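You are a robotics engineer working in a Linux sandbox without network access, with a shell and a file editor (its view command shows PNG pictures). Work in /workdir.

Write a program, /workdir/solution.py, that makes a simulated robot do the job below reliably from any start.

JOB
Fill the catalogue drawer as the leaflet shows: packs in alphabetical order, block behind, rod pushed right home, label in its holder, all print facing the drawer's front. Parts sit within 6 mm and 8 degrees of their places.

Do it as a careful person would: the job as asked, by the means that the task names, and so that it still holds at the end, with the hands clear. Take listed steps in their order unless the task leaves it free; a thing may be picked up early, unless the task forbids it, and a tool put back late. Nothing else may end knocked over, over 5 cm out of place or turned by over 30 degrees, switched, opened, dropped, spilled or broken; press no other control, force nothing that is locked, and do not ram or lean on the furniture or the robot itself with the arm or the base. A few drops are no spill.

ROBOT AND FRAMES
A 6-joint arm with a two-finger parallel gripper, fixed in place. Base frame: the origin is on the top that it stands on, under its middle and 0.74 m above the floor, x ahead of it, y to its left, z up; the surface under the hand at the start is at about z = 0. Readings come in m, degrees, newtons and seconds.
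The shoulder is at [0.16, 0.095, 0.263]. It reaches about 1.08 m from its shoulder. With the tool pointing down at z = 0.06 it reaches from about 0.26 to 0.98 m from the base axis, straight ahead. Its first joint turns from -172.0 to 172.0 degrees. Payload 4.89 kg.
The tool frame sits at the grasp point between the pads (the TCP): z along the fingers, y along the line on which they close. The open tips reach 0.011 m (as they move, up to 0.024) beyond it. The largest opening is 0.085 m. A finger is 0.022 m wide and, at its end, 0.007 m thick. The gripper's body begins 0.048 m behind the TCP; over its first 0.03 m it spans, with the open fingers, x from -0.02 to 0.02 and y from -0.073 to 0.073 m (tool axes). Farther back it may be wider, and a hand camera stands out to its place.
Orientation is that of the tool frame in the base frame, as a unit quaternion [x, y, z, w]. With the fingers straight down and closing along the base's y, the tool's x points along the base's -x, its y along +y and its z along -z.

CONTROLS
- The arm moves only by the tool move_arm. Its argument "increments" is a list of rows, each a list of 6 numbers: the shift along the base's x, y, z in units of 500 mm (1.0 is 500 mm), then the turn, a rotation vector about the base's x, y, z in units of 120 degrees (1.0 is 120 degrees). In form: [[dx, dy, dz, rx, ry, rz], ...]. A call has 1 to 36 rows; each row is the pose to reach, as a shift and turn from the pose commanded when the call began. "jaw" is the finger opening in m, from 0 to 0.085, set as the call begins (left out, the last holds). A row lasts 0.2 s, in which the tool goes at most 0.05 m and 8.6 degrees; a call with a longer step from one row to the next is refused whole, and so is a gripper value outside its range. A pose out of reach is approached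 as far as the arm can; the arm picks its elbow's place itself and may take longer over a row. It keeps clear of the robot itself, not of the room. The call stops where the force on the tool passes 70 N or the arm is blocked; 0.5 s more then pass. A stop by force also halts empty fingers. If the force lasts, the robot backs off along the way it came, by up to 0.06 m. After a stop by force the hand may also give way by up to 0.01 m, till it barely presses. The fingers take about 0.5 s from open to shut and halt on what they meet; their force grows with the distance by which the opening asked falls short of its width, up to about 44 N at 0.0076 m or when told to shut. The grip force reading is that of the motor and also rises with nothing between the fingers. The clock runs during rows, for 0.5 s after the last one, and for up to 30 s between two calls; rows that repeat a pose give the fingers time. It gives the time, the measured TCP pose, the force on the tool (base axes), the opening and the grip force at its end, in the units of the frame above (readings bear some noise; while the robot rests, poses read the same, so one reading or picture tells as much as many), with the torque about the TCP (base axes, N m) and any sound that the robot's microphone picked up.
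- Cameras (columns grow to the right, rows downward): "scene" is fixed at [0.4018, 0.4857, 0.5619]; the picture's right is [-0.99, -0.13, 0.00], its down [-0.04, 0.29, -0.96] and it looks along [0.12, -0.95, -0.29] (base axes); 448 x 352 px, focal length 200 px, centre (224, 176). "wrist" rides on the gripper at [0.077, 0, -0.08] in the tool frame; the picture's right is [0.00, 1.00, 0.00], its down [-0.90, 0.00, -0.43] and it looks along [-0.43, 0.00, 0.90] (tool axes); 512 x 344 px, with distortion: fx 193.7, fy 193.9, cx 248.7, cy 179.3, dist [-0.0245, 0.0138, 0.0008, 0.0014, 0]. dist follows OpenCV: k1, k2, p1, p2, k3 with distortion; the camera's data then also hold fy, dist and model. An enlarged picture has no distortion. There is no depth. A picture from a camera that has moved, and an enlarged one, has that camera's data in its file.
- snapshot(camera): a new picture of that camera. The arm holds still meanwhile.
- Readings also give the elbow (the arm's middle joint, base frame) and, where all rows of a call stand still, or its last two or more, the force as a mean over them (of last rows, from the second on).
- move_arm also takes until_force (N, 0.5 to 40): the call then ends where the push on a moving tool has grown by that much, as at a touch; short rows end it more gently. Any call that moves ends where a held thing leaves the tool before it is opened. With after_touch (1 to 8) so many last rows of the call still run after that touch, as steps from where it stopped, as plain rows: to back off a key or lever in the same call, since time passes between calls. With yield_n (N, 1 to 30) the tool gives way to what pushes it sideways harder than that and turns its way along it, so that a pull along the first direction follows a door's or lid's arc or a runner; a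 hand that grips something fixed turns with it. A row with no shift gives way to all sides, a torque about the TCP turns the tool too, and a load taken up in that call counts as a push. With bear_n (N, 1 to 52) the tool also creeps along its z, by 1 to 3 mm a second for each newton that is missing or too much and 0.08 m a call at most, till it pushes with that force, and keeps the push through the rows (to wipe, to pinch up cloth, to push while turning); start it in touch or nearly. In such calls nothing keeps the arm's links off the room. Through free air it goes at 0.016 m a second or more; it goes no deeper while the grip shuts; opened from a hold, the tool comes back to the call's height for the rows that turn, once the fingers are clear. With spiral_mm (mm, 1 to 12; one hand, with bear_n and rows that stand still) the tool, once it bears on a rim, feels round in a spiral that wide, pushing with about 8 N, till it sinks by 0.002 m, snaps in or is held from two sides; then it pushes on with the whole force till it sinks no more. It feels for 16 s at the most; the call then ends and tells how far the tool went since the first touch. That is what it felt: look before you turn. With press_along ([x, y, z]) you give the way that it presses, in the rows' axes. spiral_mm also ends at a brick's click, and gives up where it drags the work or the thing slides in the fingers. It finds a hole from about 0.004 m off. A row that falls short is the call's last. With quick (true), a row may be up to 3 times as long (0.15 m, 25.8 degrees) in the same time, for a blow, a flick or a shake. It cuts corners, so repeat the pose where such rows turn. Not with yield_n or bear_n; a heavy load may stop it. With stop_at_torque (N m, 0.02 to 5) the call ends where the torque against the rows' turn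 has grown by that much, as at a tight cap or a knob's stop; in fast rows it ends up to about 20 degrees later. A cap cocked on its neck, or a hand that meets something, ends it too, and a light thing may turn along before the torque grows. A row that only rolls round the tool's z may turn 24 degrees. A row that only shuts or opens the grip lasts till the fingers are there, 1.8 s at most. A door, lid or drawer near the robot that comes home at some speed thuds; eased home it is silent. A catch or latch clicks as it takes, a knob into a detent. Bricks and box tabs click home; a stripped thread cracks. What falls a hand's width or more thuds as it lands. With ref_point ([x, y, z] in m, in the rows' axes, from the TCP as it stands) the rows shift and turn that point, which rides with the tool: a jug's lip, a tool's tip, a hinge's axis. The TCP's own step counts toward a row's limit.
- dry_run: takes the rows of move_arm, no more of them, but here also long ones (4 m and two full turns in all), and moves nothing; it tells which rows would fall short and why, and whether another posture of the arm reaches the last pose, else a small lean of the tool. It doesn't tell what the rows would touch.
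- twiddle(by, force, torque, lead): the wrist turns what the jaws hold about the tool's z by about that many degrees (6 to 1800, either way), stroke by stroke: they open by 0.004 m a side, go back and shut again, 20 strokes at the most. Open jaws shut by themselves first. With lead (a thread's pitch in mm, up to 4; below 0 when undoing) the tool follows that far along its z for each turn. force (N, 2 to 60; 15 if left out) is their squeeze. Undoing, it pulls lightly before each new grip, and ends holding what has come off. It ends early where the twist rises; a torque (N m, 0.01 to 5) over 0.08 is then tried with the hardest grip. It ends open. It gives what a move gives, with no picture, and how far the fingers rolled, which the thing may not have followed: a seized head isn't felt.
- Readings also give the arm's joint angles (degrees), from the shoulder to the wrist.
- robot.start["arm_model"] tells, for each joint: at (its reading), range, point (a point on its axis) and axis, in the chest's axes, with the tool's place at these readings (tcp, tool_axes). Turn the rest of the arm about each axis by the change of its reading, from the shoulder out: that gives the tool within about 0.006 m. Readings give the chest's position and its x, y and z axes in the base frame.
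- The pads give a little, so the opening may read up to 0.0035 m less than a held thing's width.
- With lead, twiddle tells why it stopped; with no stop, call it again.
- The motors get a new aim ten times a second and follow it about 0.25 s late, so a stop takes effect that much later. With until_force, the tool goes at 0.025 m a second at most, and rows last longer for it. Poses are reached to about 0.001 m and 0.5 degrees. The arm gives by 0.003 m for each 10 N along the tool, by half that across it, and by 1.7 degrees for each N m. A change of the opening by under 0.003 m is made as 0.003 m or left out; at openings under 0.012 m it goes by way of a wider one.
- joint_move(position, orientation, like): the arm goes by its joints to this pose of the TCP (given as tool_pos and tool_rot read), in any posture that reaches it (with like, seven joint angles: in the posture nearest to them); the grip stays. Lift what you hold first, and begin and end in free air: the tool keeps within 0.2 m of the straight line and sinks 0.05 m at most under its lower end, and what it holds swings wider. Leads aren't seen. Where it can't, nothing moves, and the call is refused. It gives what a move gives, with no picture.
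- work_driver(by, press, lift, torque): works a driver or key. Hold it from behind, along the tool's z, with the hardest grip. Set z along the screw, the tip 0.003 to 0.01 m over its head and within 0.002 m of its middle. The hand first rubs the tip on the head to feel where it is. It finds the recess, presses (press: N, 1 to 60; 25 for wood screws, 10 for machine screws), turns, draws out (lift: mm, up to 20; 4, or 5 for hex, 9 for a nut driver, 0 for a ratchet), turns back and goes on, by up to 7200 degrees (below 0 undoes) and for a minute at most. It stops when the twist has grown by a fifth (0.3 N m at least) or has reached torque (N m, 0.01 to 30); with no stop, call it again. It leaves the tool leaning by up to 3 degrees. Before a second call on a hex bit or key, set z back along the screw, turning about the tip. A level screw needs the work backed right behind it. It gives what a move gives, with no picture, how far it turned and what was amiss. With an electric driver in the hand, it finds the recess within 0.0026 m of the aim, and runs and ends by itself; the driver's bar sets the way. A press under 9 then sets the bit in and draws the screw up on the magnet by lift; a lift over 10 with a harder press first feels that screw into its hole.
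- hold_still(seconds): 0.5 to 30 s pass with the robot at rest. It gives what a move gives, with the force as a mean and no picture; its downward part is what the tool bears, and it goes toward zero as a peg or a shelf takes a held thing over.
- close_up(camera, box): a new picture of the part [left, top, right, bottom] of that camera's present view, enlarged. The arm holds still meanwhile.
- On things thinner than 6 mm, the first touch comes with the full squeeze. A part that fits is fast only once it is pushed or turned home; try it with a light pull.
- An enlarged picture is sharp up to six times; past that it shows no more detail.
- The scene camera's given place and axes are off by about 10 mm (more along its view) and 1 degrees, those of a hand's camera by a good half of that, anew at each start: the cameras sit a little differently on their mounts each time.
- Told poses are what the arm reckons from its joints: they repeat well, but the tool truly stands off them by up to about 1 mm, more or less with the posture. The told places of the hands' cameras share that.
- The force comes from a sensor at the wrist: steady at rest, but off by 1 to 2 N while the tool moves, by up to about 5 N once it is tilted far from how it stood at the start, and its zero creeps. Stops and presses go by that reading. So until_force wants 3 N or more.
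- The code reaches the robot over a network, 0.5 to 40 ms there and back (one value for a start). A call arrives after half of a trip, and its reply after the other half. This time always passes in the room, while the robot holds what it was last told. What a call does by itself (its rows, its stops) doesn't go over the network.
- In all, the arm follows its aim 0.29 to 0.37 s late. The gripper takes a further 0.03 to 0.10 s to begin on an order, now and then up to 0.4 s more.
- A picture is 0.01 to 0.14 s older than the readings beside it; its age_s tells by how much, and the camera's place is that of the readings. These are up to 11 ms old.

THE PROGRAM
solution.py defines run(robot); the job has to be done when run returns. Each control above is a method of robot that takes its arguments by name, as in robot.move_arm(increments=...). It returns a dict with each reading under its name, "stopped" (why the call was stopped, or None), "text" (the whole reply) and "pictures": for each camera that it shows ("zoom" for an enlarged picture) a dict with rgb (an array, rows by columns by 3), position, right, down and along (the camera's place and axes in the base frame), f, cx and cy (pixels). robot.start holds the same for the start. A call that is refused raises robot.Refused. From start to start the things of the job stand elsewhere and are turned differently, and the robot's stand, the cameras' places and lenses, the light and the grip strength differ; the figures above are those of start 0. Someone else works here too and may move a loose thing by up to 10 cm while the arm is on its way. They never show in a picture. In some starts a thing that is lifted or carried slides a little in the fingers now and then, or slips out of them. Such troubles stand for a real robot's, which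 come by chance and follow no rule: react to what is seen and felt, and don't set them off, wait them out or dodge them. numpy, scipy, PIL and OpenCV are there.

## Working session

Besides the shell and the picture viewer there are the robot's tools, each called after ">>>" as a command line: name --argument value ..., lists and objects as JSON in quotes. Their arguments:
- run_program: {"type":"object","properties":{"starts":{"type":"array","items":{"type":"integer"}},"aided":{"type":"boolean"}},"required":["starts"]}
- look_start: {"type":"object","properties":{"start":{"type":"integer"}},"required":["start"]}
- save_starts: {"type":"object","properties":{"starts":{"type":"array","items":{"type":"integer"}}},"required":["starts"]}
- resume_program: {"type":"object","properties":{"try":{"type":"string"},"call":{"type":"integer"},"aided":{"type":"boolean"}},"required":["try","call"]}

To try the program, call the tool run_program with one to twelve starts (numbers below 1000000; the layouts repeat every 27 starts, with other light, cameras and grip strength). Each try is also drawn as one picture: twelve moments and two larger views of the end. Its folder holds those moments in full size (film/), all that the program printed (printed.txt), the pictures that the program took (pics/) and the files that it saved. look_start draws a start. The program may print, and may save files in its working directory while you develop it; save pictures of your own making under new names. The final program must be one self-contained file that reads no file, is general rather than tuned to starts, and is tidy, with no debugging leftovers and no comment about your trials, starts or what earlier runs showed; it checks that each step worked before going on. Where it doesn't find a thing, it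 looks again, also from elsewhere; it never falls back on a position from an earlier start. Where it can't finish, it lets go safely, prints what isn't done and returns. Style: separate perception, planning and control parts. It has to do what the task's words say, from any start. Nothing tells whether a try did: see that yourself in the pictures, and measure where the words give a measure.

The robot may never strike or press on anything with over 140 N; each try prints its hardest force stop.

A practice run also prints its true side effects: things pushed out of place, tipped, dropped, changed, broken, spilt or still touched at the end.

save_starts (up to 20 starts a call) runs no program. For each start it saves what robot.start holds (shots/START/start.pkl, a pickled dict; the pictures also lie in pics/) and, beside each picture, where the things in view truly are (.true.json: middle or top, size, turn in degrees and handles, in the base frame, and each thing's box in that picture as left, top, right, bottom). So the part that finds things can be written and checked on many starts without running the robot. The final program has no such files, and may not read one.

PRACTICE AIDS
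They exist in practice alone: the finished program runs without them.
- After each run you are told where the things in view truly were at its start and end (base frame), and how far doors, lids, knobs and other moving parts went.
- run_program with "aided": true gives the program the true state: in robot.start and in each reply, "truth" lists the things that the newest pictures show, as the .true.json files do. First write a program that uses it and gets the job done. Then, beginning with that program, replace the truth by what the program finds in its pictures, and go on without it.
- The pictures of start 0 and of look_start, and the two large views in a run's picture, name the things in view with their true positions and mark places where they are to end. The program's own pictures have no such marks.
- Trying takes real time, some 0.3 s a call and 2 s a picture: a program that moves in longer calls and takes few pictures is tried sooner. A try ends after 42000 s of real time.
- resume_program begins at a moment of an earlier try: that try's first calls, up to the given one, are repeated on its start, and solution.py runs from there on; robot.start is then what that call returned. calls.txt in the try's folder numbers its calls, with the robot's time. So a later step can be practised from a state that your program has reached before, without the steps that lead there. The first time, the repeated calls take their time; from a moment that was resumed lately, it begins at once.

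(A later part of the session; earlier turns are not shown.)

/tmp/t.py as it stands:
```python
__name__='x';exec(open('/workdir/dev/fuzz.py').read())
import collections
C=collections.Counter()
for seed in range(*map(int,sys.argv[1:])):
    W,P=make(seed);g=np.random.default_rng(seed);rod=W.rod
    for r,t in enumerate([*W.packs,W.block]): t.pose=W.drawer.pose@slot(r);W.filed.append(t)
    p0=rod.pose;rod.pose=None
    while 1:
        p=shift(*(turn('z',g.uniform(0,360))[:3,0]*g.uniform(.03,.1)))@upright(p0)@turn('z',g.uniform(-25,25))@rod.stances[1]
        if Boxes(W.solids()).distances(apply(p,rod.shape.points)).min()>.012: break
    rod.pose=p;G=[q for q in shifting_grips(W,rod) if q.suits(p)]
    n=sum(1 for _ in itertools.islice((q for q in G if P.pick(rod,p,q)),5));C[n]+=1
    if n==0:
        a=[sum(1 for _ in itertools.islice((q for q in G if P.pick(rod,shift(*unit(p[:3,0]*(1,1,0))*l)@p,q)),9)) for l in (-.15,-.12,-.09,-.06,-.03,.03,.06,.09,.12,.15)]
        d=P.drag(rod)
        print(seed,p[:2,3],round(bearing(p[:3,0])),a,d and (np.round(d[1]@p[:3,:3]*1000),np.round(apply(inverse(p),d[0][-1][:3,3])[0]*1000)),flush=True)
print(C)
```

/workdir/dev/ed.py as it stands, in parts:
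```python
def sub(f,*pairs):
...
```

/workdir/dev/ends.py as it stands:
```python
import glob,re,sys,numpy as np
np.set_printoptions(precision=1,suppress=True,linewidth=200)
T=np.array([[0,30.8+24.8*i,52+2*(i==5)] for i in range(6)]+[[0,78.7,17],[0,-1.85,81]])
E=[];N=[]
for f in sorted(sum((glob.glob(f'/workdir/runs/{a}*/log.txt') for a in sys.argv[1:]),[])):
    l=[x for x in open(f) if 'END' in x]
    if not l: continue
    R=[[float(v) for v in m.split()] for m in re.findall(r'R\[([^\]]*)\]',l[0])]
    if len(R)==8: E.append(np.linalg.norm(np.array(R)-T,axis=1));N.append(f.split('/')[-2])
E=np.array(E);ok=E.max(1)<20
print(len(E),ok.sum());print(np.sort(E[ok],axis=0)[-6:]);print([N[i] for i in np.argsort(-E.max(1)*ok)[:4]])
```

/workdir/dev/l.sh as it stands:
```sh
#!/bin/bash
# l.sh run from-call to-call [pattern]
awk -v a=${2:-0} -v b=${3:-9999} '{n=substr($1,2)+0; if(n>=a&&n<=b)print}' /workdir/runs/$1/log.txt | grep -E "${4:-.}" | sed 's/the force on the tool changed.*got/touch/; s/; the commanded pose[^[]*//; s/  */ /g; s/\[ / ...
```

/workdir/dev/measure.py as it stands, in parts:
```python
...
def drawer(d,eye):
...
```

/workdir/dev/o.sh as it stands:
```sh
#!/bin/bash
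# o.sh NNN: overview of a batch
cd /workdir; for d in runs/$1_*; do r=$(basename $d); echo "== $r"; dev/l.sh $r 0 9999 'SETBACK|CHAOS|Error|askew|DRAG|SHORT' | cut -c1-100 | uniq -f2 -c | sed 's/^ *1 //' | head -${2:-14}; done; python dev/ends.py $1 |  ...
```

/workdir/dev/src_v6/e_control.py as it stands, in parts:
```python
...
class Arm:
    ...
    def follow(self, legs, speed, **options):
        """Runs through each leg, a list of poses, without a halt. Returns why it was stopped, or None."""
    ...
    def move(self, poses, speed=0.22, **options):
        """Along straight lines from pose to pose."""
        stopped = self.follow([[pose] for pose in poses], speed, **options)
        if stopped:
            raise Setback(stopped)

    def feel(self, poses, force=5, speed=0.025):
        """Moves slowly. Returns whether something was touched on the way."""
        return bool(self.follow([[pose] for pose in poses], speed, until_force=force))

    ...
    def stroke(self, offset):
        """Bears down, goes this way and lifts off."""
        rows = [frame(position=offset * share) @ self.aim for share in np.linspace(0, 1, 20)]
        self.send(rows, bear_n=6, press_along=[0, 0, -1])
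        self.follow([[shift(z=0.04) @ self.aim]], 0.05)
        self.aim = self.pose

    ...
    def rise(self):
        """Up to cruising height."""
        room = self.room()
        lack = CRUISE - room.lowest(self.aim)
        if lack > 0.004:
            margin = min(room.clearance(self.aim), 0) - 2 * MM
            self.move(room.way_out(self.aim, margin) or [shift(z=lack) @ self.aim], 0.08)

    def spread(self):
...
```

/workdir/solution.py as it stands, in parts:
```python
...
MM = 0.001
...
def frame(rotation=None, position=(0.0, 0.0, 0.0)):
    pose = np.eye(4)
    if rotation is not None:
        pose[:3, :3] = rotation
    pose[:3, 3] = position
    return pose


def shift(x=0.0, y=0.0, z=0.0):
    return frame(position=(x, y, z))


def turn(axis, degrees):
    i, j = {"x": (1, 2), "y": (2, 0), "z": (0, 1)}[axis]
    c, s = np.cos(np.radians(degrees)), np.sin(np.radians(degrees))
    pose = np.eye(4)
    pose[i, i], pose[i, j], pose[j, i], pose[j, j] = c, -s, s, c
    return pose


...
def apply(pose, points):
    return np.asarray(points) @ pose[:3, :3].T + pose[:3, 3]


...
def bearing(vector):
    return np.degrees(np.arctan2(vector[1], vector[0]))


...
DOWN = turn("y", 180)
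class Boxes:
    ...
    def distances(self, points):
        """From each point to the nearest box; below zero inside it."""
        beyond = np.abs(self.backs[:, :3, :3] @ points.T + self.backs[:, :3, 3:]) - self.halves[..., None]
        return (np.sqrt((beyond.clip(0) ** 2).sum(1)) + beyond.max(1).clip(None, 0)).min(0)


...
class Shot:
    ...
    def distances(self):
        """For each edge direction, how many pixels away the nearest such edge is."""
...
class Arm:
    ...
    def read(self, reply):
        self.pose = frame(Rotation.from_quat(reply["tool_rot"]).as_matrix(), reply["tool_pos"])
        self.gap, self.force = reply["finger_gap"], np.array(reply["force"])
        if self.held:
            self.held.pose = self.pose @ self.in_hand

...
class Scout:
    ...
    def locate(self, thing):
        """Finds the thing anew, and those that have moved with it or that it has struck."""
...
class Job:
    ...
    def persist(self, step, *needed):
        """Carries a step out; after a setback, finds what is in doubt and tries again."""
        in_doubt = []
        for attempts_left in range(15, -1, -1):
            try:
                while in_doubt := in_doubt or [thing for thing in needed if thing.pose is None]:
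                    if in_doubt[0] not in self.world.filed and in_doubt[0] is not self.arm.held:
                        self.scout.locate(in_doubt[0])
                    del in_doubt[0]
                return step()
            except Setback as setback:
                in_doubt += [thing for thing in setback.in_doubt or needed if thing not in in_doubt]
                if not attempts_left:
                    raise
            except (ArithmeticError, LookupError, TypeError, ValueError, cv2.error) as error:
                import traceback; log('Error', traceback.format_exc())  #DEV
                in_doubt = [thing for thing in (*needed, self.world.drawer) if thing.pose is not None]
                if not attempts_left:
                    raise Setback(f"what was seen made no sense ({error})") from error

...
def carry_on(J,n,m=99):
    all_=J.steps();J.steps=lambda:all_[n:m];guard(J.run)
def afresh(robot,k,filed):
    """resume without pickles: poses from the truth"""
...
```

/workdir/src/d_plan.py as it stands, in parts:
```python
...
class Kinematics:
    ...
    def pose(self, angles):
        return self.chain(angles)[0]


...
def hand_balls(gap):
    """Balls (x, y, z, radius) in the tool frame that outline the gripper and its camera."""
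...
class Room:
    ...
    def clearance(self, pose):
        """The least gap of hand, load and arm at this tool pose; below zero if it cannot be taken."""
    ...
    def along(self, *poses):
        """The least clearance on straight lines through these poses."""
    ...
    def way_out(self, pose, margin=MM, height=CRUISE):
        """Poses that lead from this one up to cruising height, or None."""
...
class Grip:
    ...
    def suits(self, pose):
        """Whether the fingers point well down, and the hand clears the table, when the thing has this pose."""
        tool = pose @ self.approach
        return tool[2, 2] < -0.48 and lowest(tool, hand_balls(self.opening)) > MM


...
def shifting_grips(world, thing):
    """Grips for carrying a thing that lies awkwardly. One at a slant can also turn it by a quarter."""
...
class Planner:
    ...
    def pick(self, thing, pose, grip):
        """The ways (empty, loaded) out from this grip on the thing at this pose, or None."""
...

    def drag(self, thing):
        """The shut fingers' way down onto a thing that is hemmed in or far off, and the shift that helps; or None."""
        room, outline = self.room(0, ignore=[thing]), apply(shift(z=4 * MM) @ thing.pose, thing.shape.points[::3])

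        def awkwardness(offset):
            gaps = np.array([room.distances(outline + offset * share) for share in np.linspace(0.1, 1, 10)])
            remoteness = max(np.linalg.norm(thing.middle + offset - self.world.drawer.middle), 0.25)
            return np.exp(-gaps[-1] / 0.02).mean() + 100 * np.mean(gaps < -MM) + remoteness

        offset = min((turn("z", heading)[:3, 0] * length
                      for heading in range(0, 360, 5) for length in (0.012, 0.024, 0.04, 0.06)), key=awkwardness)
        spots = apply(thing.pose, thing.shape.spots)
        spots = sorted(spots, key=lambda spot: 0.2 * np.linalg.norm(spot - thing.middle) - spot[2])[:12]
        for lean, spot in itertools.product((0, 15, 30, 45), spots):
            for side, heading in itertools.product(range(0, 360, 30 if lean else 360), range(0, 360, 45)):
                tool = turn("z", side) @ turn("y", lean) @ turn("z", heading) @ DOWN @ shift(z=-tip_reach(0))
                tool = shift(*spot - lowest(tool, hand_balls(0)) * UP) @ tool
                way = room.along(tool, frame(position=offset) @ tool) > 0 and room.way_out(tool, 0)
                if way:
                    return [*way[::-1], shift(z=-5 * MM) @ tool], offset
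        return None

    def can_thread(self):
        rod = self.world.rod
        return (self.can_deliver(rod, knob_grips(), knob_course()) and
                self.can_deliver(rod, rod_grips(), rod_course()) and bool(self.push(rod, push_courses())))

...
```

```bash
cd /workdir && python - <<'E'
exec(open('/workdir/dev/ed.py').read())
sub('src/d_plan.py',(("    def drag(self, thing):","    def can_thread(self):"),'''    def helpful_shift(self, thing):
        """The shift over the table that best brings a thing that is hemmed in or far off into the open."""
        room, outline = self.room(0, ignore=[thing]), apply(shift(z=4 * MM) @ thing.pose, thing.shape.points[::3])
        grips = [grip for grip in shifting_grips(self.world, thing) if grip.suits(thing.pose)]

        def awkwardness(offset):
            gaps = np.array([room.distances(outline + offset * share) for share in np.linspace(0.1, 1, 10)])
            remoteness = max(np.linalg.norm(thing.middle + offset - self.world.drawer.middle), 0.25)
            return np.exp(-gaps[-1] / 0.02).mean() + 100 * np.mean(gaps < -MM) + remoteness

        def choice(offset):
            fitting = (grip for grip in grips if self.pick(thing, frame(position=offset) @ thing.pose, grip))
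            return len(list(itertools.islice(fitting, 8))) / 8

        shifts = itertools.product(range(0, 360, 5), (0.012, 0.024, 0.04, 0.06))
        if thing is self.world.rod:  # sideways it would only roll
            shifts = itertools.product(bearing(thing.pose[:3, 0]) + np.array([0, 180]), (0.04, 0.07, 0.1, 0.14))
        offsets = sorted((turn("z", heading)[:3, 0] * length for heading, length in shifts), key=awkwardness)
        return min(offsets[:8], key=lambda offset: awkwardness(offset) - choice(offset))

    def drag(self, thing):
        """The shut fingers' way down onto a thing, and the shift to draw it by; or None."""
        room, offset = self.room(0, ignore=[thing]), self.helpful_shift(thing)
        spots = apply(thing.pose, thing.shape.spots[[material != "no brass" for material in thing.shape.materials]])
        spots = sorted(spots, key=lambda spot: 0.2 * np.linalg.norm(spot - thing.middle) - spot[2])
        for lean, spot in itertools.product((0, 15, 30, 45), spots if thing is self.world.rod else spots[:12]):
            for side, heading in itertools.product(range(0, 360 if lean else 90, 30), range(0, 360, 90)):
                tool = turn("z", side) @ turn("y", lean) @ turn("z", heading) @ DOWN
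                tips = apply(tool, hand_balls(0)[:, :3])
                tool = shift(*spot - tips[tips[:, 2] < tips[:, 2].min() + MM].mean(0)) @ tool
                way = room.along(tool, frame(position=offset) @ tool) > 0 and room.way_out(tool, 0)
                if way:
                    return [*way[::-1], shift(z=-5 * MM) @ tool], offset
        return None

'''))
E
(timeout 500 python /tmp/t.py 0 7 & timeout 500 python /tmp/t.py 95 110; wait)
cat > /tmp/x.py <<'E'
def run(robot):
    J=afresh(robot,309,6);P=J.planner;old=P.detour;n=[0]
    def det(*a):
        n[0]+=1
        return old(*a) if n[0]>1 else None
    P.detour=det;J.scout.locate(J.world.rod);carry_on(J,9,10)
E
dev/rb.sh; sed -i 's/range(15, -1, -1)/range(2, -1, -1)/' solution.py; sed -n 205,226p runs/085_start309/calls.txt | tr '\n' ' '
```

```text
95 [ 0.12 -0.16] 54 [0, 0, 0, 0, 0, 1, 4, 9, 9, 9] (array([140.,  -0.,   5.]), np.float64(19.0))
1 [ 0.1  -0.12] 42 [0, 0, 0, 0, 0, 0, 7, 8, 9, 9] None
103 [0.19 0.02] 90 [9, 4, 0, 0, 0, 0, 0, 0, 0, 0] (array([-140.,    0.,   -5.]), np.float64(-87.0))
6 [ 0.11 -0.05] 53 [0, 0, 0, 0, 0, 0, 9, 9, 9, 9] (array([140.,   0.,   5.]), np.float64(82.0))
Counter({5: 5, 0: 2})
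109 [ 0.11 -0.08] 82 [9, 9, 9, 9, 1, 0, 0, 0, 0, 0] None
Counter({5: 12, 0: 3})
205 361.9 s move_arm 206 363.8 s move_arm 207 365.1 s move_arm 208 367.4 s move_arm 209 369.0 s move_arm 210 369.2 s dry_run 211 370.9 s move_arm 212 370.9 s close_up 213 371.2 s close_up 214 371.5 s dry_run 215 375.2 s move_arm 216 378.9 s move_arm 217 378.9 s close_up 218 380.6 s move_arm 219 383.7 s move_arm 220 385.1 s move_arm 221 389.0 s move_arm 222 390.9 s move_arm 223 393.2 s move_arm 224 393.2 s close_up 225 394.2 s dry_run 226 399.5 s move_arm 
```

>>> resume_program --try "085_start309" --call 224 --aided true

```text
start 309: the program ran to its end; ended at 637 s after 147 calls; force stops 0; side effects: none; picture: runs/087_start309/film.png
truly, at the start (base frame, m): oak catalogue drawer middle [0.445, 0.037, 0.048], turned -102.0 degrees; red card pack middle [0.329, -0.151, 0.046], turned -108.0 degrees; yellow card pack middle [0.549, 0.373, 0.046], turned -165.0 degrees; green card pack middle [0.728, 0.065, 0.046], turned -112.0 degrees; blue card pack middle [0.576, 0.285, 0.046], turned -126.0 degrees; purple card pack middle [0.752, 0.291, 0.046], turned 142.0 degrees; follower block middle [0.643, 0.178, 0.048], turned -42.0 degrees; brass card rod middle [0.199, -0.13, 0.005], turned -36.0 degrees; drawer label middle [0.172, -0.284, 0.022], turned -116.0 degrees; catalogue leaflet middle [0.78, -0.112, 0.133], turned -137.0 degrees
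truly, at the end (base frame, m): oak catalogue drawer middle [0.444, 0.038, 0.048], turned -146.0 degrees; red card pack middle [0.418, 0.074, 0.052], turned -146.0 degrees; yellow card pack middle [0.433, 0.055, 0.052], turned -146.0 degrees; green card pack middle [0.446, 0.035, 0.052], turned -146.0 degrees; blue card pack middle [0.459, 0.015, 0.052], turned -146.0 degrees; purple card pack middle [0.474, -0.004, 0.052], turned -146.0 degrees; follower block middle [0.489, -0.026, 0.054], turned 35.0 degrees; brass card rod middle [0.37, 0.146, 0.013], turned -145.0 degrees; drawer label middle [0.172, -0.284, 0.022], turned -116.0 degrees; rod rest middle [0.163, -0.092, 0.012], turned -135.0 degrees
The drawer is filled.
```

```bash
cd /workdir && cut -c1-200 runs/087_start309/log.txt | uniq -f2 | tail -50
```

```text
[37 433] calibration [ 4.2   3.62  0.84  0.48 -0.26 -0.19] [0.2  0.25 0.15 0.01]
[40 438] REJECT rod [] [ 200.74 -126.31   20.  ] 53.8 T[ 199. -130.    5.] y-36.0 t2
[43 441] accept rod rest [0.55] [162.37 -91.49  11.5 ] -135.0 T[163. -92.  12.] y-135.0 t0
[49 446] accept rod [0.54 0.34 0.2 ] [ 197.25 -131.86    5.31] 53.6 T[ 199. -130.    5.] y-36.0 t2
[58 458] accept3 rod [0.62] [ 197.79 -129.74    5.07] 53.7 T[ 199. -130.    5.] y-36.0 t2
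[58 458] STEP start_rod cpu 9
[64 481] STOP stopped in row 9: the force on the tool changed by as much as was asked; the commanded pose now lies on the row's line, as far along as the tool got [-0.3, -0.2, 1.3] [0.2013, -0.1302, 0
[64 481] DRAG [41.54 56.34  0.  ] [-0.3 -0.2  1.3]
[71 494] REJECT rod [0.21] [ 205.65 -120.      5.31] 53.4 T[240. -74.   5.] y-37.0 t2
[74 496] accept rod rest [0.6] [160.6  -93.42  11.5 ] -135.0 T[163. -92.  12.] y-135.0 t0
[80 502] accept rod [0.47 0.22 0.18] [239.05 -75.67   5.31] 53.5 T[240. -74.   5.] y-37.0 t2
[89 512] accept3 rod [0.61] [239.95 -73.5    5.84] 53.7 T[240. -74.   5.] y-37.0 t2
[92 517] accept rod [0.51] [240.17 -73.27   5.31] 53.6 T[240. -74.   5.] y-37.0 t2
[96 530] gripped rod 0.0048 [ 0.  -0.4  0.9] [-0.31  0.36 -0.09 -0.12 -0.03 -0.02]
[97 531] SETDOWN rod [ 0.3  -0.17  0.01] [-0.03  0.    1.  ]
[98 538] STOP stopped in row 29: the force on the tool changed by as much as was asked; the commanded pose now lies on the row's line, as far along as the tool got [0.2, -0.5, 1.5] [0.2935, -0.1727, 0
[104 547] accept rod [0.44] [ 298.46 -164.98    5.3 ] 53.6 T[ 299. -166.    5.] y-36.0 t2
[113 559] accept3 rod [0.54] [ 298.36 -165.37    6.62] 53.1 T[ 299. -166.    5.] y-36.0 t2
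[117 568] accept rod [0.4] [ 297.84 -166.15    6.61] 53.2 T[ 299. -166.    5.] y-36.0 t2
[120 578] gripped rod 0.0048 [-0.4 -0.7  0.9] [ 0.12  0.32 -0.49  0.16 -0.01 -0.07]
[126 591] accept drawer [0.36] [443.84  38.12  48.17] -145.6 T[444.  38.  48.] y-146.0 t0
[130 599] hand rod 0.37 [ 1.37  0.41 -3.02 -0.02  2.19  0.09] gap 0.0048 [325.99 210.26  14.28] nom [324.88 211.15  17.3 ] T[326. 211.  16.] y-145.0 t1
[134 610] settled [ 0.18 -0.37  0.16 -0.04 -0.05  0.22]
[135 612] STOP stopped in row 10: the force on the tool changed by as much as was asked; the commanded pose now lies on the row's line, as far along as the tool got [-1.2, 0.2, -0.2] [0.3443, 0.1824, 
[135 612] touch 1.6292158527528022 [ 0.29 -0.81  0.2 ]
[136 614] STOP stopped in row 4: the force on the tool changed by as much as was asked; the commanded pose now lies on the row's line, as far along as the tool got [-0.5, 0.1, -0.3] [0.3441, 0.1822, 0
[136 614] touch 1.681180132556595 [-0.23 -0.33  0.1 ]
[138 617] settled [-0.07 -0.26 -0.39  0.03  1.54  0.22]
[139 621] touch 6.6700824948753565 [-0.69 -1.71 -0.4 ]
[140 622] feed [-1.14 -2.37 -0.8 ] [0.   9.33 0.  ]
[141 624] pull [-0.9   2.92 -0.3 ]
[142 626] feed [-1.28 -2.76  0.2 ] [ 0.   11.36  0.  ]
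[143 628] feed [-0.17 -2.55 -0.2 ] [-0.15 22.72  0.  ]
[144 630] feed [-0.39 -2.52 -0.3 ] [-0.15 34.08  0.  ]
[146 634] STEP withdraw cpu 19
[147 637] END real 104 cpu 19 MB 289 R[ 1.4 33.3 52. ] y0.0 t0 R[-0.4 57.5 52. ] y0.0 t0 R[ 0.  81.3 52. ] y0.0 t0 R[  0.4 105.2  52. ] y0.0 t0 R[ -1.4 129.3  52. ] y0.0 t0 R[ -1.5 155.9  54. ] y-179.
```

```bash
cd /workdir && python - <<'E'
exec(open('/workdir/dev/ed.py').read())
sub('src/d_plan.py',("""                way = room.along(tool, frame(position=offset) @ tool) > 0 and room.way_out(tool, 0)
""","""                drawn = frame(position=offset) @ tool
                way = room.along(tool, drawn) > 0 and room.way_out(drawn, 0) and room.way_out(tool, 0)
"""))
sub('src/e_control.py',("""        self.follow([[shift(z=0.04) @ self.aim]], 0.05)
""","""        self.feel([shift(z=0.012) @ self.aim], 15)
"""),
("""            margin = min(room.clearance(self.aim), 0) - 2 * MM
            self.move(room.way_out(self.aim, margin) or [shift(z=lack) @ self.aim], 0.08)
""","""            margins = min(room.clearance(self.aim), 0) - np.array([2, 6, 12]) * MM
            way = room.way_out(self.aim, margins[0])
            if way:
                self.move(way, 0.08)
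            else:
                ways = filter(None, (room.way_out(self.aim, margin) for margin in margins[1:]))
                self.move(next(ways, [shift(z=lack) @ self.aim]), 0.025, until_force=15)
"""))
E
dev/db.sh; cat dev/moved.py | head -20; (timeout 500 python /tmp/t.py 6 7 & timeout 500 python /tmp/t.py 95 104; wait)
```

```text
import glob,pickle,sys,re,numpy as np
for run in sorted(sum((glob.glob(f'/workdir/runs/{a}*') for a in sys.argv[1:]),[])):
    last={}
    for f in sorted(glob.glob(run+'/s*.pkl'),key=lambda f:int(re.findall(r's(\d+)\.pkl',f)[0])):
        n=int(re.findall(r's(\d+)\.pkl',f)[0]);d=pickle.load(open(f,'rb'))
        for t in d['truth'] or []:
            k=t['name'];c=np.array(t['centre'])
            if k in last and any(w in k for w in('leaflet','stand','rest')) and np.linalg.norm(c-last[k][1])>.004: print(run[-12:],k,last[k],n,c,t['yaw'])
            last[k]=(n,c,t['yaw'])
6 [ 0.11 -0.05] 53 [0, 0, 0, 0, 0, 0, 9, 9, 9, 9] (array([140.,   0.,   5.]), np.float64(82.0))
Counter({0: 1})
95 [ 0.12 -0.16] 54 [0, 0, 0, 0, 0, 1, 4, 9, 9, 9] (array([140.,  -0.,   5.]), np.float64(19.0))
103 [0.19 0.02] 90 [9, 4, 0, 0, 0, 0, 0, 0, 0, 0] (array([-140.,    0.,   -5.]), np.float64(-87.0))
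Counter({5: 7, 0: 2})
```

>>> run_program --starts '[336,363,316,317,318,319,320,321]' --aided true

```text
start 336: the program ran to its end; ended at 772 s after 431 calls; force stops 0; side effects: none; picture: runs/088_start336/film.png
truly, at the start (base frame, m): oak catalogue drawer middle [0.445, 0.037, 0.048], turned -102.0 degrees; red card pack middle [0.329, -0.151, 0.046], turned -108.0 degrees; yellow card pack middle [0.549, 0.373, 0.046], turned -165.0 degrees; green card pack middle [0.728, 0.065, 0.046], turned -112.0 degrees; blue card pack middle [0.576, 0.285, 0.046], turned -126.0 degrees; purple card pack middle [0.752, 0.291, 0.046], turned 142.0 degrees; follower block middle [0.643, 0.178, 0.048], turned -42.0 degrees; brass card rod middle [0.199, -0.13, 0.005], turned -36.0 degrees; drawer label middle [0.172, -0.284, 0.022], turned -116.0 degrees; catalogue leaflet middle [0.78, -0.112, 0.133], turned -137.0 degrees
truly, at the end (base frame, m): oak catalogue drawer middle [0.444, 0.035, 0.048], turned -103.0 degrees; red card pack middle [0.401, 0.044, 0.052], turned -103.0 degrees; yellow card pack middle [0.425, 0.039, 0.052], turned -103.0 degrees; green card pack middle [0.448, 0.034, 0.052], turned -103.0 degrees; blue card pack middle [0.473, 0.028, 0.052], turned -103.0 degrees; purple card pack middle [0.497, 0.024, 0.052], turned -103.0 degrees; follower block middle [0.521, 0.018, 0.054], turned 77.0 degrees; brass card rod middle [0.445, 0.035, 0.017], turned -103.0 degrees; drawer label middle [0.367, 0.053, 0.081], turned -103.0 degrees; rod rest middle [0.163, -0.092, 0.012], turned -135.0 degrees
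The drawer is filled.

start 363: the program ran to its end; ended at 778 s after 438 calls; force stops 0; side effects: none; picture: runs/088_start363/film.png
truly, at the start (base frame, m): oak catalogue drawer middle [0.445, 0.037, 0.048], turned -102.0 degrees; red card pack middle [0.329, -0.151, 0.046], turned -108.0 degrees; yellow card pack middle [0.549, 0.373, 0.046], turned -165.0 degrees; green card pack middle [0.728, 0.065, 0.046], turned -112.0 degrees; blue card pack middle [0.576, 0.285, 0.046], turned -126.0 degrees; purple card pack middle [0.752, 0.291, 0.046], turned 142.0 degrees; follower block middle [0.643, 0.178, 0.048], turned -42.0 degrees; brass card rod middle [0.199, -0.13, 0.005], turned -36.0 degrees; catalogue leaflet middle [0.78, -0.112, 0.133], turned -137.0 degrees; rod rest middle [0.163, -0.092, 0.012], turned -135.0 degrees; slotted label stand middle [0.172, -0.284, 0.007], turned -116.0 degrees
truly, at the end (base frame, m): oak catalogue drawer middle [0.445, 0.035, 0.048], turned -103.0 degrees; red card pack middle [0.399, 0.045, 0.052], turned -103.0 degrees; yellow card pack middle [0.423, 0.041, 0.052], turned -103.0 degrees; green card pack middle [0.446, 0.036, 0.052], turned -103.0 degrees; blue card pack middle [0.469, 0.029, 0.052], turned -103.0 degrees; purple card pack middle [0.499, 0.024, 0.052], turned -103.0 degrees; follower block middle [0.522, 0.018, 0.054], turned -103.0 degrees; brass card rod middle [0.446, 0.035, 0.017], turned -103.0 degrees; drawer label middle [0.368, 0.053, 0.081], turned -103.0 degrees; rod rest middle [0.163, -0.092, 0.012], turned -135.0 degrees
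The drawer is filled.

start 316: the program ran to its end; ended at 716 s after 418 calls; force stops 0; side effects: none; picture: runs/088_start316/film.png
truly, at the start (base frame, m): oak catalogue drawer middle [0.553, -0.212, 0.048], turned -25.0 degrees; red card pack middle [0.304, -0.304, 0.046], turned 177.0 degrees; yellow card pack middle [0.913, -0.105, 0.046], turned 163.0 degrees; green card pack middle [0.758, -0.42, 0.046], turned -48.0 degrees; blue card pack middle [0.816, -0.228, 0.046], turned 169.0 degrees; purple card pack middle [0.906, -0.444, 0.046], turned 12.0 degrees; follower block middle [0.786, -0.307, 0.048], turned -180.0 degrees; brass card rod middle [0.275, -0.077, 0.02], turned -53.0 degrees; drawer label middle [0.188, -0.38, 0.022], turned -165.0 degrees; rod rest middle [0.274, -0.078, 0.012], turned -143.0 degrees
truly, at the end (base frame, m): oak catalogue drawer middle [0.554, -0.209, 0.048], turned -39.0 degrees; red card pack middle [0.525, -0.245, 0.052], turned -39.0 degrees; yellow card pack middle [0.539, -0.225, 0.052], turned -39.0 degrees; green card pack middle [0.554, -0.207, 0.052], turned -39.0 degrees; blue card pack middle [0.57, -0.188, 0.052], turned -39.0 degrees; purple card pack middle [0.588, -0.166, 0.052], turned -39.0 degrees; follower block middle [0.602, -0.147, 0.054], turned 141.0 degrees; brass card rod middle [0.554, -0.208, 0.017], turned -39.0 degrees; drawer label middle [0.504, -0.27, 0.081], turned -39.0 degrees; catalogue leaflet middle [0.458, -0.575, 0.133], turned -174.0 degrees; rod rest middle [0.274, -0.078, 0.012], turned -143.0 degrees
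The drawer is filled.

start 317: the program ran to its end; ended at 652 s after 376 calls; force stops 0; side effects: none; picture: runs/088_start317/film.png
truly, at the start (base frame, m): oak catalogue drawer middle [0.482, -0.339, 0.048], turned -137.0 degrees; red card pack middle [0.263, -0.457, 0.046], turned 176.0 degrees; yellow card pack middle [0.866, -0.099, 0.046], turned 4.0 degrees; green card pack middle [0.794, -0.431, 0.046], turned 177.0 degrees; blue card pack middle [0.757, -0.231, 0.046], turned -141.0 degrees; purple card pack middle [0.959, -0.327, 0.046], turned 72.0 degrees; follower block middle [0.782, -0.326, 0.048], turned 173.0 degrees; brass card rod middle [0.248, -0.146, 0.02], turned -104.0 degrees; drawer label middle [0.173, -0.288, 0.022], turned -175.0 degrees; rod rest middle [0.248, -0.145, 0.012], turned 166.0 degrees
truly, at the end (base frame, m): oak catalogue drawer middle [0.486, -0.347, 0.048], turned -149.0 degrees; red card pack middle [0.461, -0.308, 0.052], turned -149.0 degrees; yellow card pack middle [0.474, -0.327, 0.052], turned -149.0 degrees; green card pack middle [0.487, -0.348, 0.052], turned -149.0 degrees; blue card pack middle [0.502, -0.37, 0.052], turned -149.0 degrees; purple card pack middle [0.513, -0.392, 0.052], turned -149.0 degrees; follower block middle [0.526, -0.413, 0.054], turned -149.0 degrees; brass card rod middle [0.487, -0.348, 0.017], turned -149.0 degrees; drawer label middle [0.445, -0.28, 0.081], turned -149.0 degrees; rod rest middle [0.248, -0.145, 0.012], turned 166.0 degrees; slotted label stand middle [0.173, -0.288, 0.007], turned -175.0 degrees; catalogue leaflet middle [0.468, -0.618, 0.133], turned 176.0 degrees
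The drawer is filled.

start 318: the program ran to its end; ended at 1069 s after 580 calls; force stops 0; side effects: none; picture: runs/088_start318/film.png
truly, at the start (base frame, m): oak catalogue drawer middle [0.559, -0.244, 0.048], turned -32.0 degrees; red card pack middle [0.232, -0.483, 0.046], turned -168.0 degrees; yellow card pack middle [0.863, -0.209, 0.046], turned -154.0 degrees; green card pack middle [0.789, -0.383, 0.046], turned 176.0 degrees; blue card pack middle [0.737, -0.131, 0.046], turned -58.0 degrees; purple card pack middle [0.929, -0.386, 0.046], turned 154.0 degrees; follower block middle [0.801, -0.297, 0.048], turned 178.0 degrees; brass card rod middle [0.236, -0.271, 0.005], turned -115.0 degrees; drawer label middle [0.157, -0.4, 0.022], turned -177.0 degrees; catalogue leaflet middle [0.586, -0.585, 0.133], turned -172.0 degrees; slotted label stand middle [0.157, -0.4, 0.007], turned -177.0 degrees; rod rest middle [0.25, -0.18, 0.012], turned 180.0 degrees
truly, at the end (base frame, m): oak catalogue drawer middle [0.561, -0.242, 0.048], turned -31.0 degrees; red card pack middle [0.537, -0.281, 0.052], turned -31.0 degrees; yellow card pack middle [0.549, -0.26, 0.052], turned -31.0 degrees; green card pack middle [0.562, -0.24, 0.052], turned -31.0 degrees; blue card pack middle [0.574, -0.219, 0.052], turned -31.0 degrees; purple card pack middle [0.591, -0.195, 0.052], turned -32.0 degrees; follower block middle [0.602, -0.174, 0.054], turned 148.0 degrees; brass card rod middle [0.561, -0.241, 0.017], turned -31.0 degrees; drawer label middle [0.519, -0.31, 0.081], turned -31.0 degrees; catalogue leaflet middle [0.586, -0.585, 0.133], turned -172.0 degrees; slotted label stand middle [0.157, -0.4, 0.007],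 turned -177.0 degrees; rod rest middle [0.25, -0.18, 0.012], turned 180.0 degrees
The drawer is filled.

start 319: the program ran to its end; ended at 610 s after 358 calls; force stops 0; side effects: none; picture: runs/088_start319/film.png
truly, at the start (base frame, m): oak catalogue drawer middle [0.533, -0.251, 0.048], turned -101.0 degrees; red card pack middle [0.282, -0.506, 0.046], turned 106.0 degrees; yellow card pack middle [0.906, -0.178, 0.046], turned -140.0 degrees; green card pack middle [0.81, -0.372, 0.046], turned 166.0 degrees; blue card pack middle [0.738, -0.135, 0.046], turned -1.0 degrees; purple card pack middle [0.98, -0.369, 0.046], turned 19.0 degrees; follower block middle [0.689, -0.436, 0.048], turned 1.0 degrees; brass card rod middle [0.306, -0.312, 0.02], turned -78.0 degrees; drawer label middle [0.112, -0.301, 0.022], turned 176.0 degrees; catalogue leaflet middle [0.542, -0.602, 0.133], turned -179.0 degrees; rod rest middle [0.306, -0.312, 0.012], turned -168.0 degrees; slotted label stand middle [0.112, -0.301, 0.007], turned 176.0 degrees
truly, at the end (base frame, m): oak catalogue drawer middle [0.537, -0.252, 0.048], turned -101.0 degrees; red card pack middle [0.493, -0.243, 0.052], turned -101.0 degrees; yellow card pack middle [0.516, -0.248, 0.052], turned -101.0 degrees; green card pack middle [0.54, -0.252, 0.052], turned -101.0 degrees; blue card pack middle [0.564, -0.257, 0.052], turned -101.0 degrees; purple card pack middle [0.589, -0.262, 0.052], turned -101.0 degrees; follower block middle [0.613, -0.266, 0.054], turned -101.0 degrees; brass card rod middle [0.538, -0.252, 0.017], turned -101.0 degrees; drawer label middle [0.46, -0.237, 0.081], turned -101.0 degrees; rod rest middle [0.305, -0.311,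 0.012], turned -167.0 degrees; slotted label stand middle [0.112, -0.301, 0.007], turned 176.0 degrees; catalogue leaflet middle [0.542, -0.602, 0.133], turned -179.0 degrees
The drawer is filled.

start 320: the program ran to its end; ended at 668 s after 389 calls; force stops 0; side effects: none; picture: runs/088_start320/film.png
truly, at the start (base frame, m): oak catalogue drawer middle [0.271, 0.243, 0.048], turned -8.0 degrees; red card pack middle [0.459, -0.042, 0.046], turned -167.0 degrees; yellow card pack middle [0.154, 0.657, 0.046], turned -81.0 degrees; green card pack middle [0.431, 0.454, 0.046], turned -86.0 degrees; blue card pack middle [0.232, 0.491, 0.046], turned -89.0 degrees; purple card pack middle [0.318, 0.645, 0.046], turned -79.0 degrees; follower block middle [0.358, 0.444, 0.048], turned -61.0 degrees; brass card rod middle [0.261, -0.025, 0.02], turned -9.0 degrees
truly, at the end (base frame, m): oak catalogue drawer middle [0.27, 0.242, 0.048], turned -7.0 degrees; red card pack middle [0.264, 0.196, 0.052], turned -7.0 degrees; yellow card pack middle [0.267, 0.22, 0.052], turned -7.0 degrees; green card pack middle [0.27, 0.243, 0.052], turned -7.0 degrees; blue card pack middle [0.273, 0.267, 0.052], turned -7.0 degrees; purple card pack middle [0.277, 0.297, 0.052], turned -7.0 degrees; follower block middle [0.279, 0.321, 0.054], turned -7.0 degrees; brass card rod middle [0.27, 0.243, 0.017], turned -7.0 degrees; drawer label middle [0.261, 0.163, 0.081], turned -7.0 degrees; rod rest middle [0.261, -0.026, 0.012], turned -99.0 degrees; slotted label stand middle [0.268, -0.191, 0.007], turned -92.0 degrees; catalogue leaflet middle [0.579, 0.315, 0.133], turned -93.0 degrees
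The drawer is filled.

start 321: the program ran to its end; ended at 886 s after 509 calls; force stops 0; side effects: none; picture: runs/088_start321/film.png
truly, at the start (base frame, m): oak catalogue drawer middle [0.223, 0.496, 0.048], turned 118.0 degrees; red card pack middle [0.292, 0.285, 0.046], turned -64.0 degrees; yellow card pack middle [0.125, 0.869, 0.046], turned -57.0 degrees; green card pack middle [0.395, 0.622, 0.046], turned -77.0 degrees; blue card pack middle [0.178, 0.739, 0.046], turned 151.0 degrees; purple card pack middle [0.256, 0.939, 0.046], turned -110.0 degrees; follower block middle [0.287, 0.731, 0.048], turned -71.0 degrees; brass card rod middle [0.041, 0.21, 0.02], turned 35.0 degrees; drawer label middle [0.417, 0.13, 0.022], turned -61.0 degrees
truly, at the end (base frame, m): oak catalogue drawer middle [0.221, 0.496, 0.048], turned 131.0 degrees; red card pack middle [0.255, 0.525, 0.052], turned 132.0 degrees; yellow card pack middle [0.237, 0.509, 0.052], turned 132.0 degrees; green card pack middle [0.218, 0.494, 0.052], turned 132.0 degrees; blue card pack middle [0.201, 0.478, 0.052], turned 132.0 degrees; purple card pack middle [0.179, 0.459, 0.052], turned 131.0 degrees; follower block middle [0.162, 0.443, 0.054], turned -49.0 degrees; brass card rod middle [0.221, 0.495, 0.017], turned 132.0 degrees; drawer label middle [0.28, 0.548, 0.081], turned 131.0 degrees; catalogue leaflet middle [0.558, 0.487, 0.133], turned -95.0 degrees
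The drawer is filled.
```

```bash
cd /workdir && dev/o.sh 088 8
```

```text
== 088_start316
[75 125] SETBACK the red pack slipped out of the fingers
== 088_start317
== 088_start318
[89 149] SETBACK the red pack slipped out of the fingers
      2 [363 659] SETBACK the label slipped out of the fingers
[462 818] askew at [520. -310. 90.]
[480 878] SETBACK the label slipped out of the fingers
[500 908] SETBACK the arm finds no free way
[509 936] askew at [520. -300. 90.]
== 088_start319
== 088_start320
== 088_start321
[80 141] SETBACK the red pack slipped out of the fingers
[130 226] SETBACK the yellow pack slipped out of the fingers
[160 277] DRAG [-59.77 5.23 0. ] [-0.8 -0.5 1.5]
[162 283] SHORT 0.0033 0.3 [74.86 66.26 43.71 110.12 89.96 -14.98] [74.8, 66.4, 0.0, 43.9, 110.3, 89
== 088_start336
== 088_start363
[357 660] SETBACK the label slipped out of the fingers
8 8
 [3.1 2.7 2.3 2.8 3.7 2.6 0.9 1.2]]
['088_start321', '088_start318', '088_start336', '088_start363']
```

```bash
cd /workdir && cat dev/build.sh && dev/build.sh && wc -l solution.py && grep -n -E "log\(|DEV|truth|open\(|pickle|imwrite" solution.py | head; python3 -c "import ast;ast.parse(open('/workdir/solution.py').read());print('ok')"; cat dev/judge.py
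```

```text
#!/bin/bash
# build.sh [extra files]: no argument gives the clean program
cd /workdir
if [ $# = 0 ]; then cat src/[a-z]_*.py | grep -v '#DEV' > solution.py; else cat src/[a-z]_*.py "$@" > solution.py; fi
python -c "import ast;ast.parse(open('solution.py').read())"
2431 solution.py
588:        red, green, blue = np.moveaxis(np.log(rgb + 8), -1, 0)
ok
# lines: start  dx0 dy0 dyaw0 | drawer, 5 packs, block, rod, label as x y z yaw (mm, deg)
import sys,numpy as np
np.set_printoptions(precision=1,suppress=True,linewidth=200)
T=np.array([[0,30.8+24.8*i,52+2*(i==5)] for i in range(6)]+[[0,78.7,17],[0,-1.85,81]])
for l in sys.stdin:
    if not l.strip(): continue
    v=np.array(l.replace('|',' ').replace(',',' ').split(),float);s,d0,E=int(v[0]),v[1:4],v[4:].reshape(9,4);d=E[0];a=np.radians(d[3])
    R=np.array([[np.cos(a),-np.sin(a)],[np.sin(a),np.cos(a)]]);L=np.c_[(E[1:,:2]-d[:2])@R+(0,77.7),E[1:,2]]
    ang=np.abs((E[1:,3]-d[3]+180)%360-180);ang[5]=min(ang[5],180-ang[5]);e=np.linalg.norm(L-T,axis=1)
    print(s,'OK ' if e.max()<6 and ang.max()<8 else 'BAD',e,'max deg',ang.max(),'drawer moved',round(np.hypot(*(d[:2]-d0[:2]))),'mm',(d[3]-d0[2]+180)%360-180,'deg')
```

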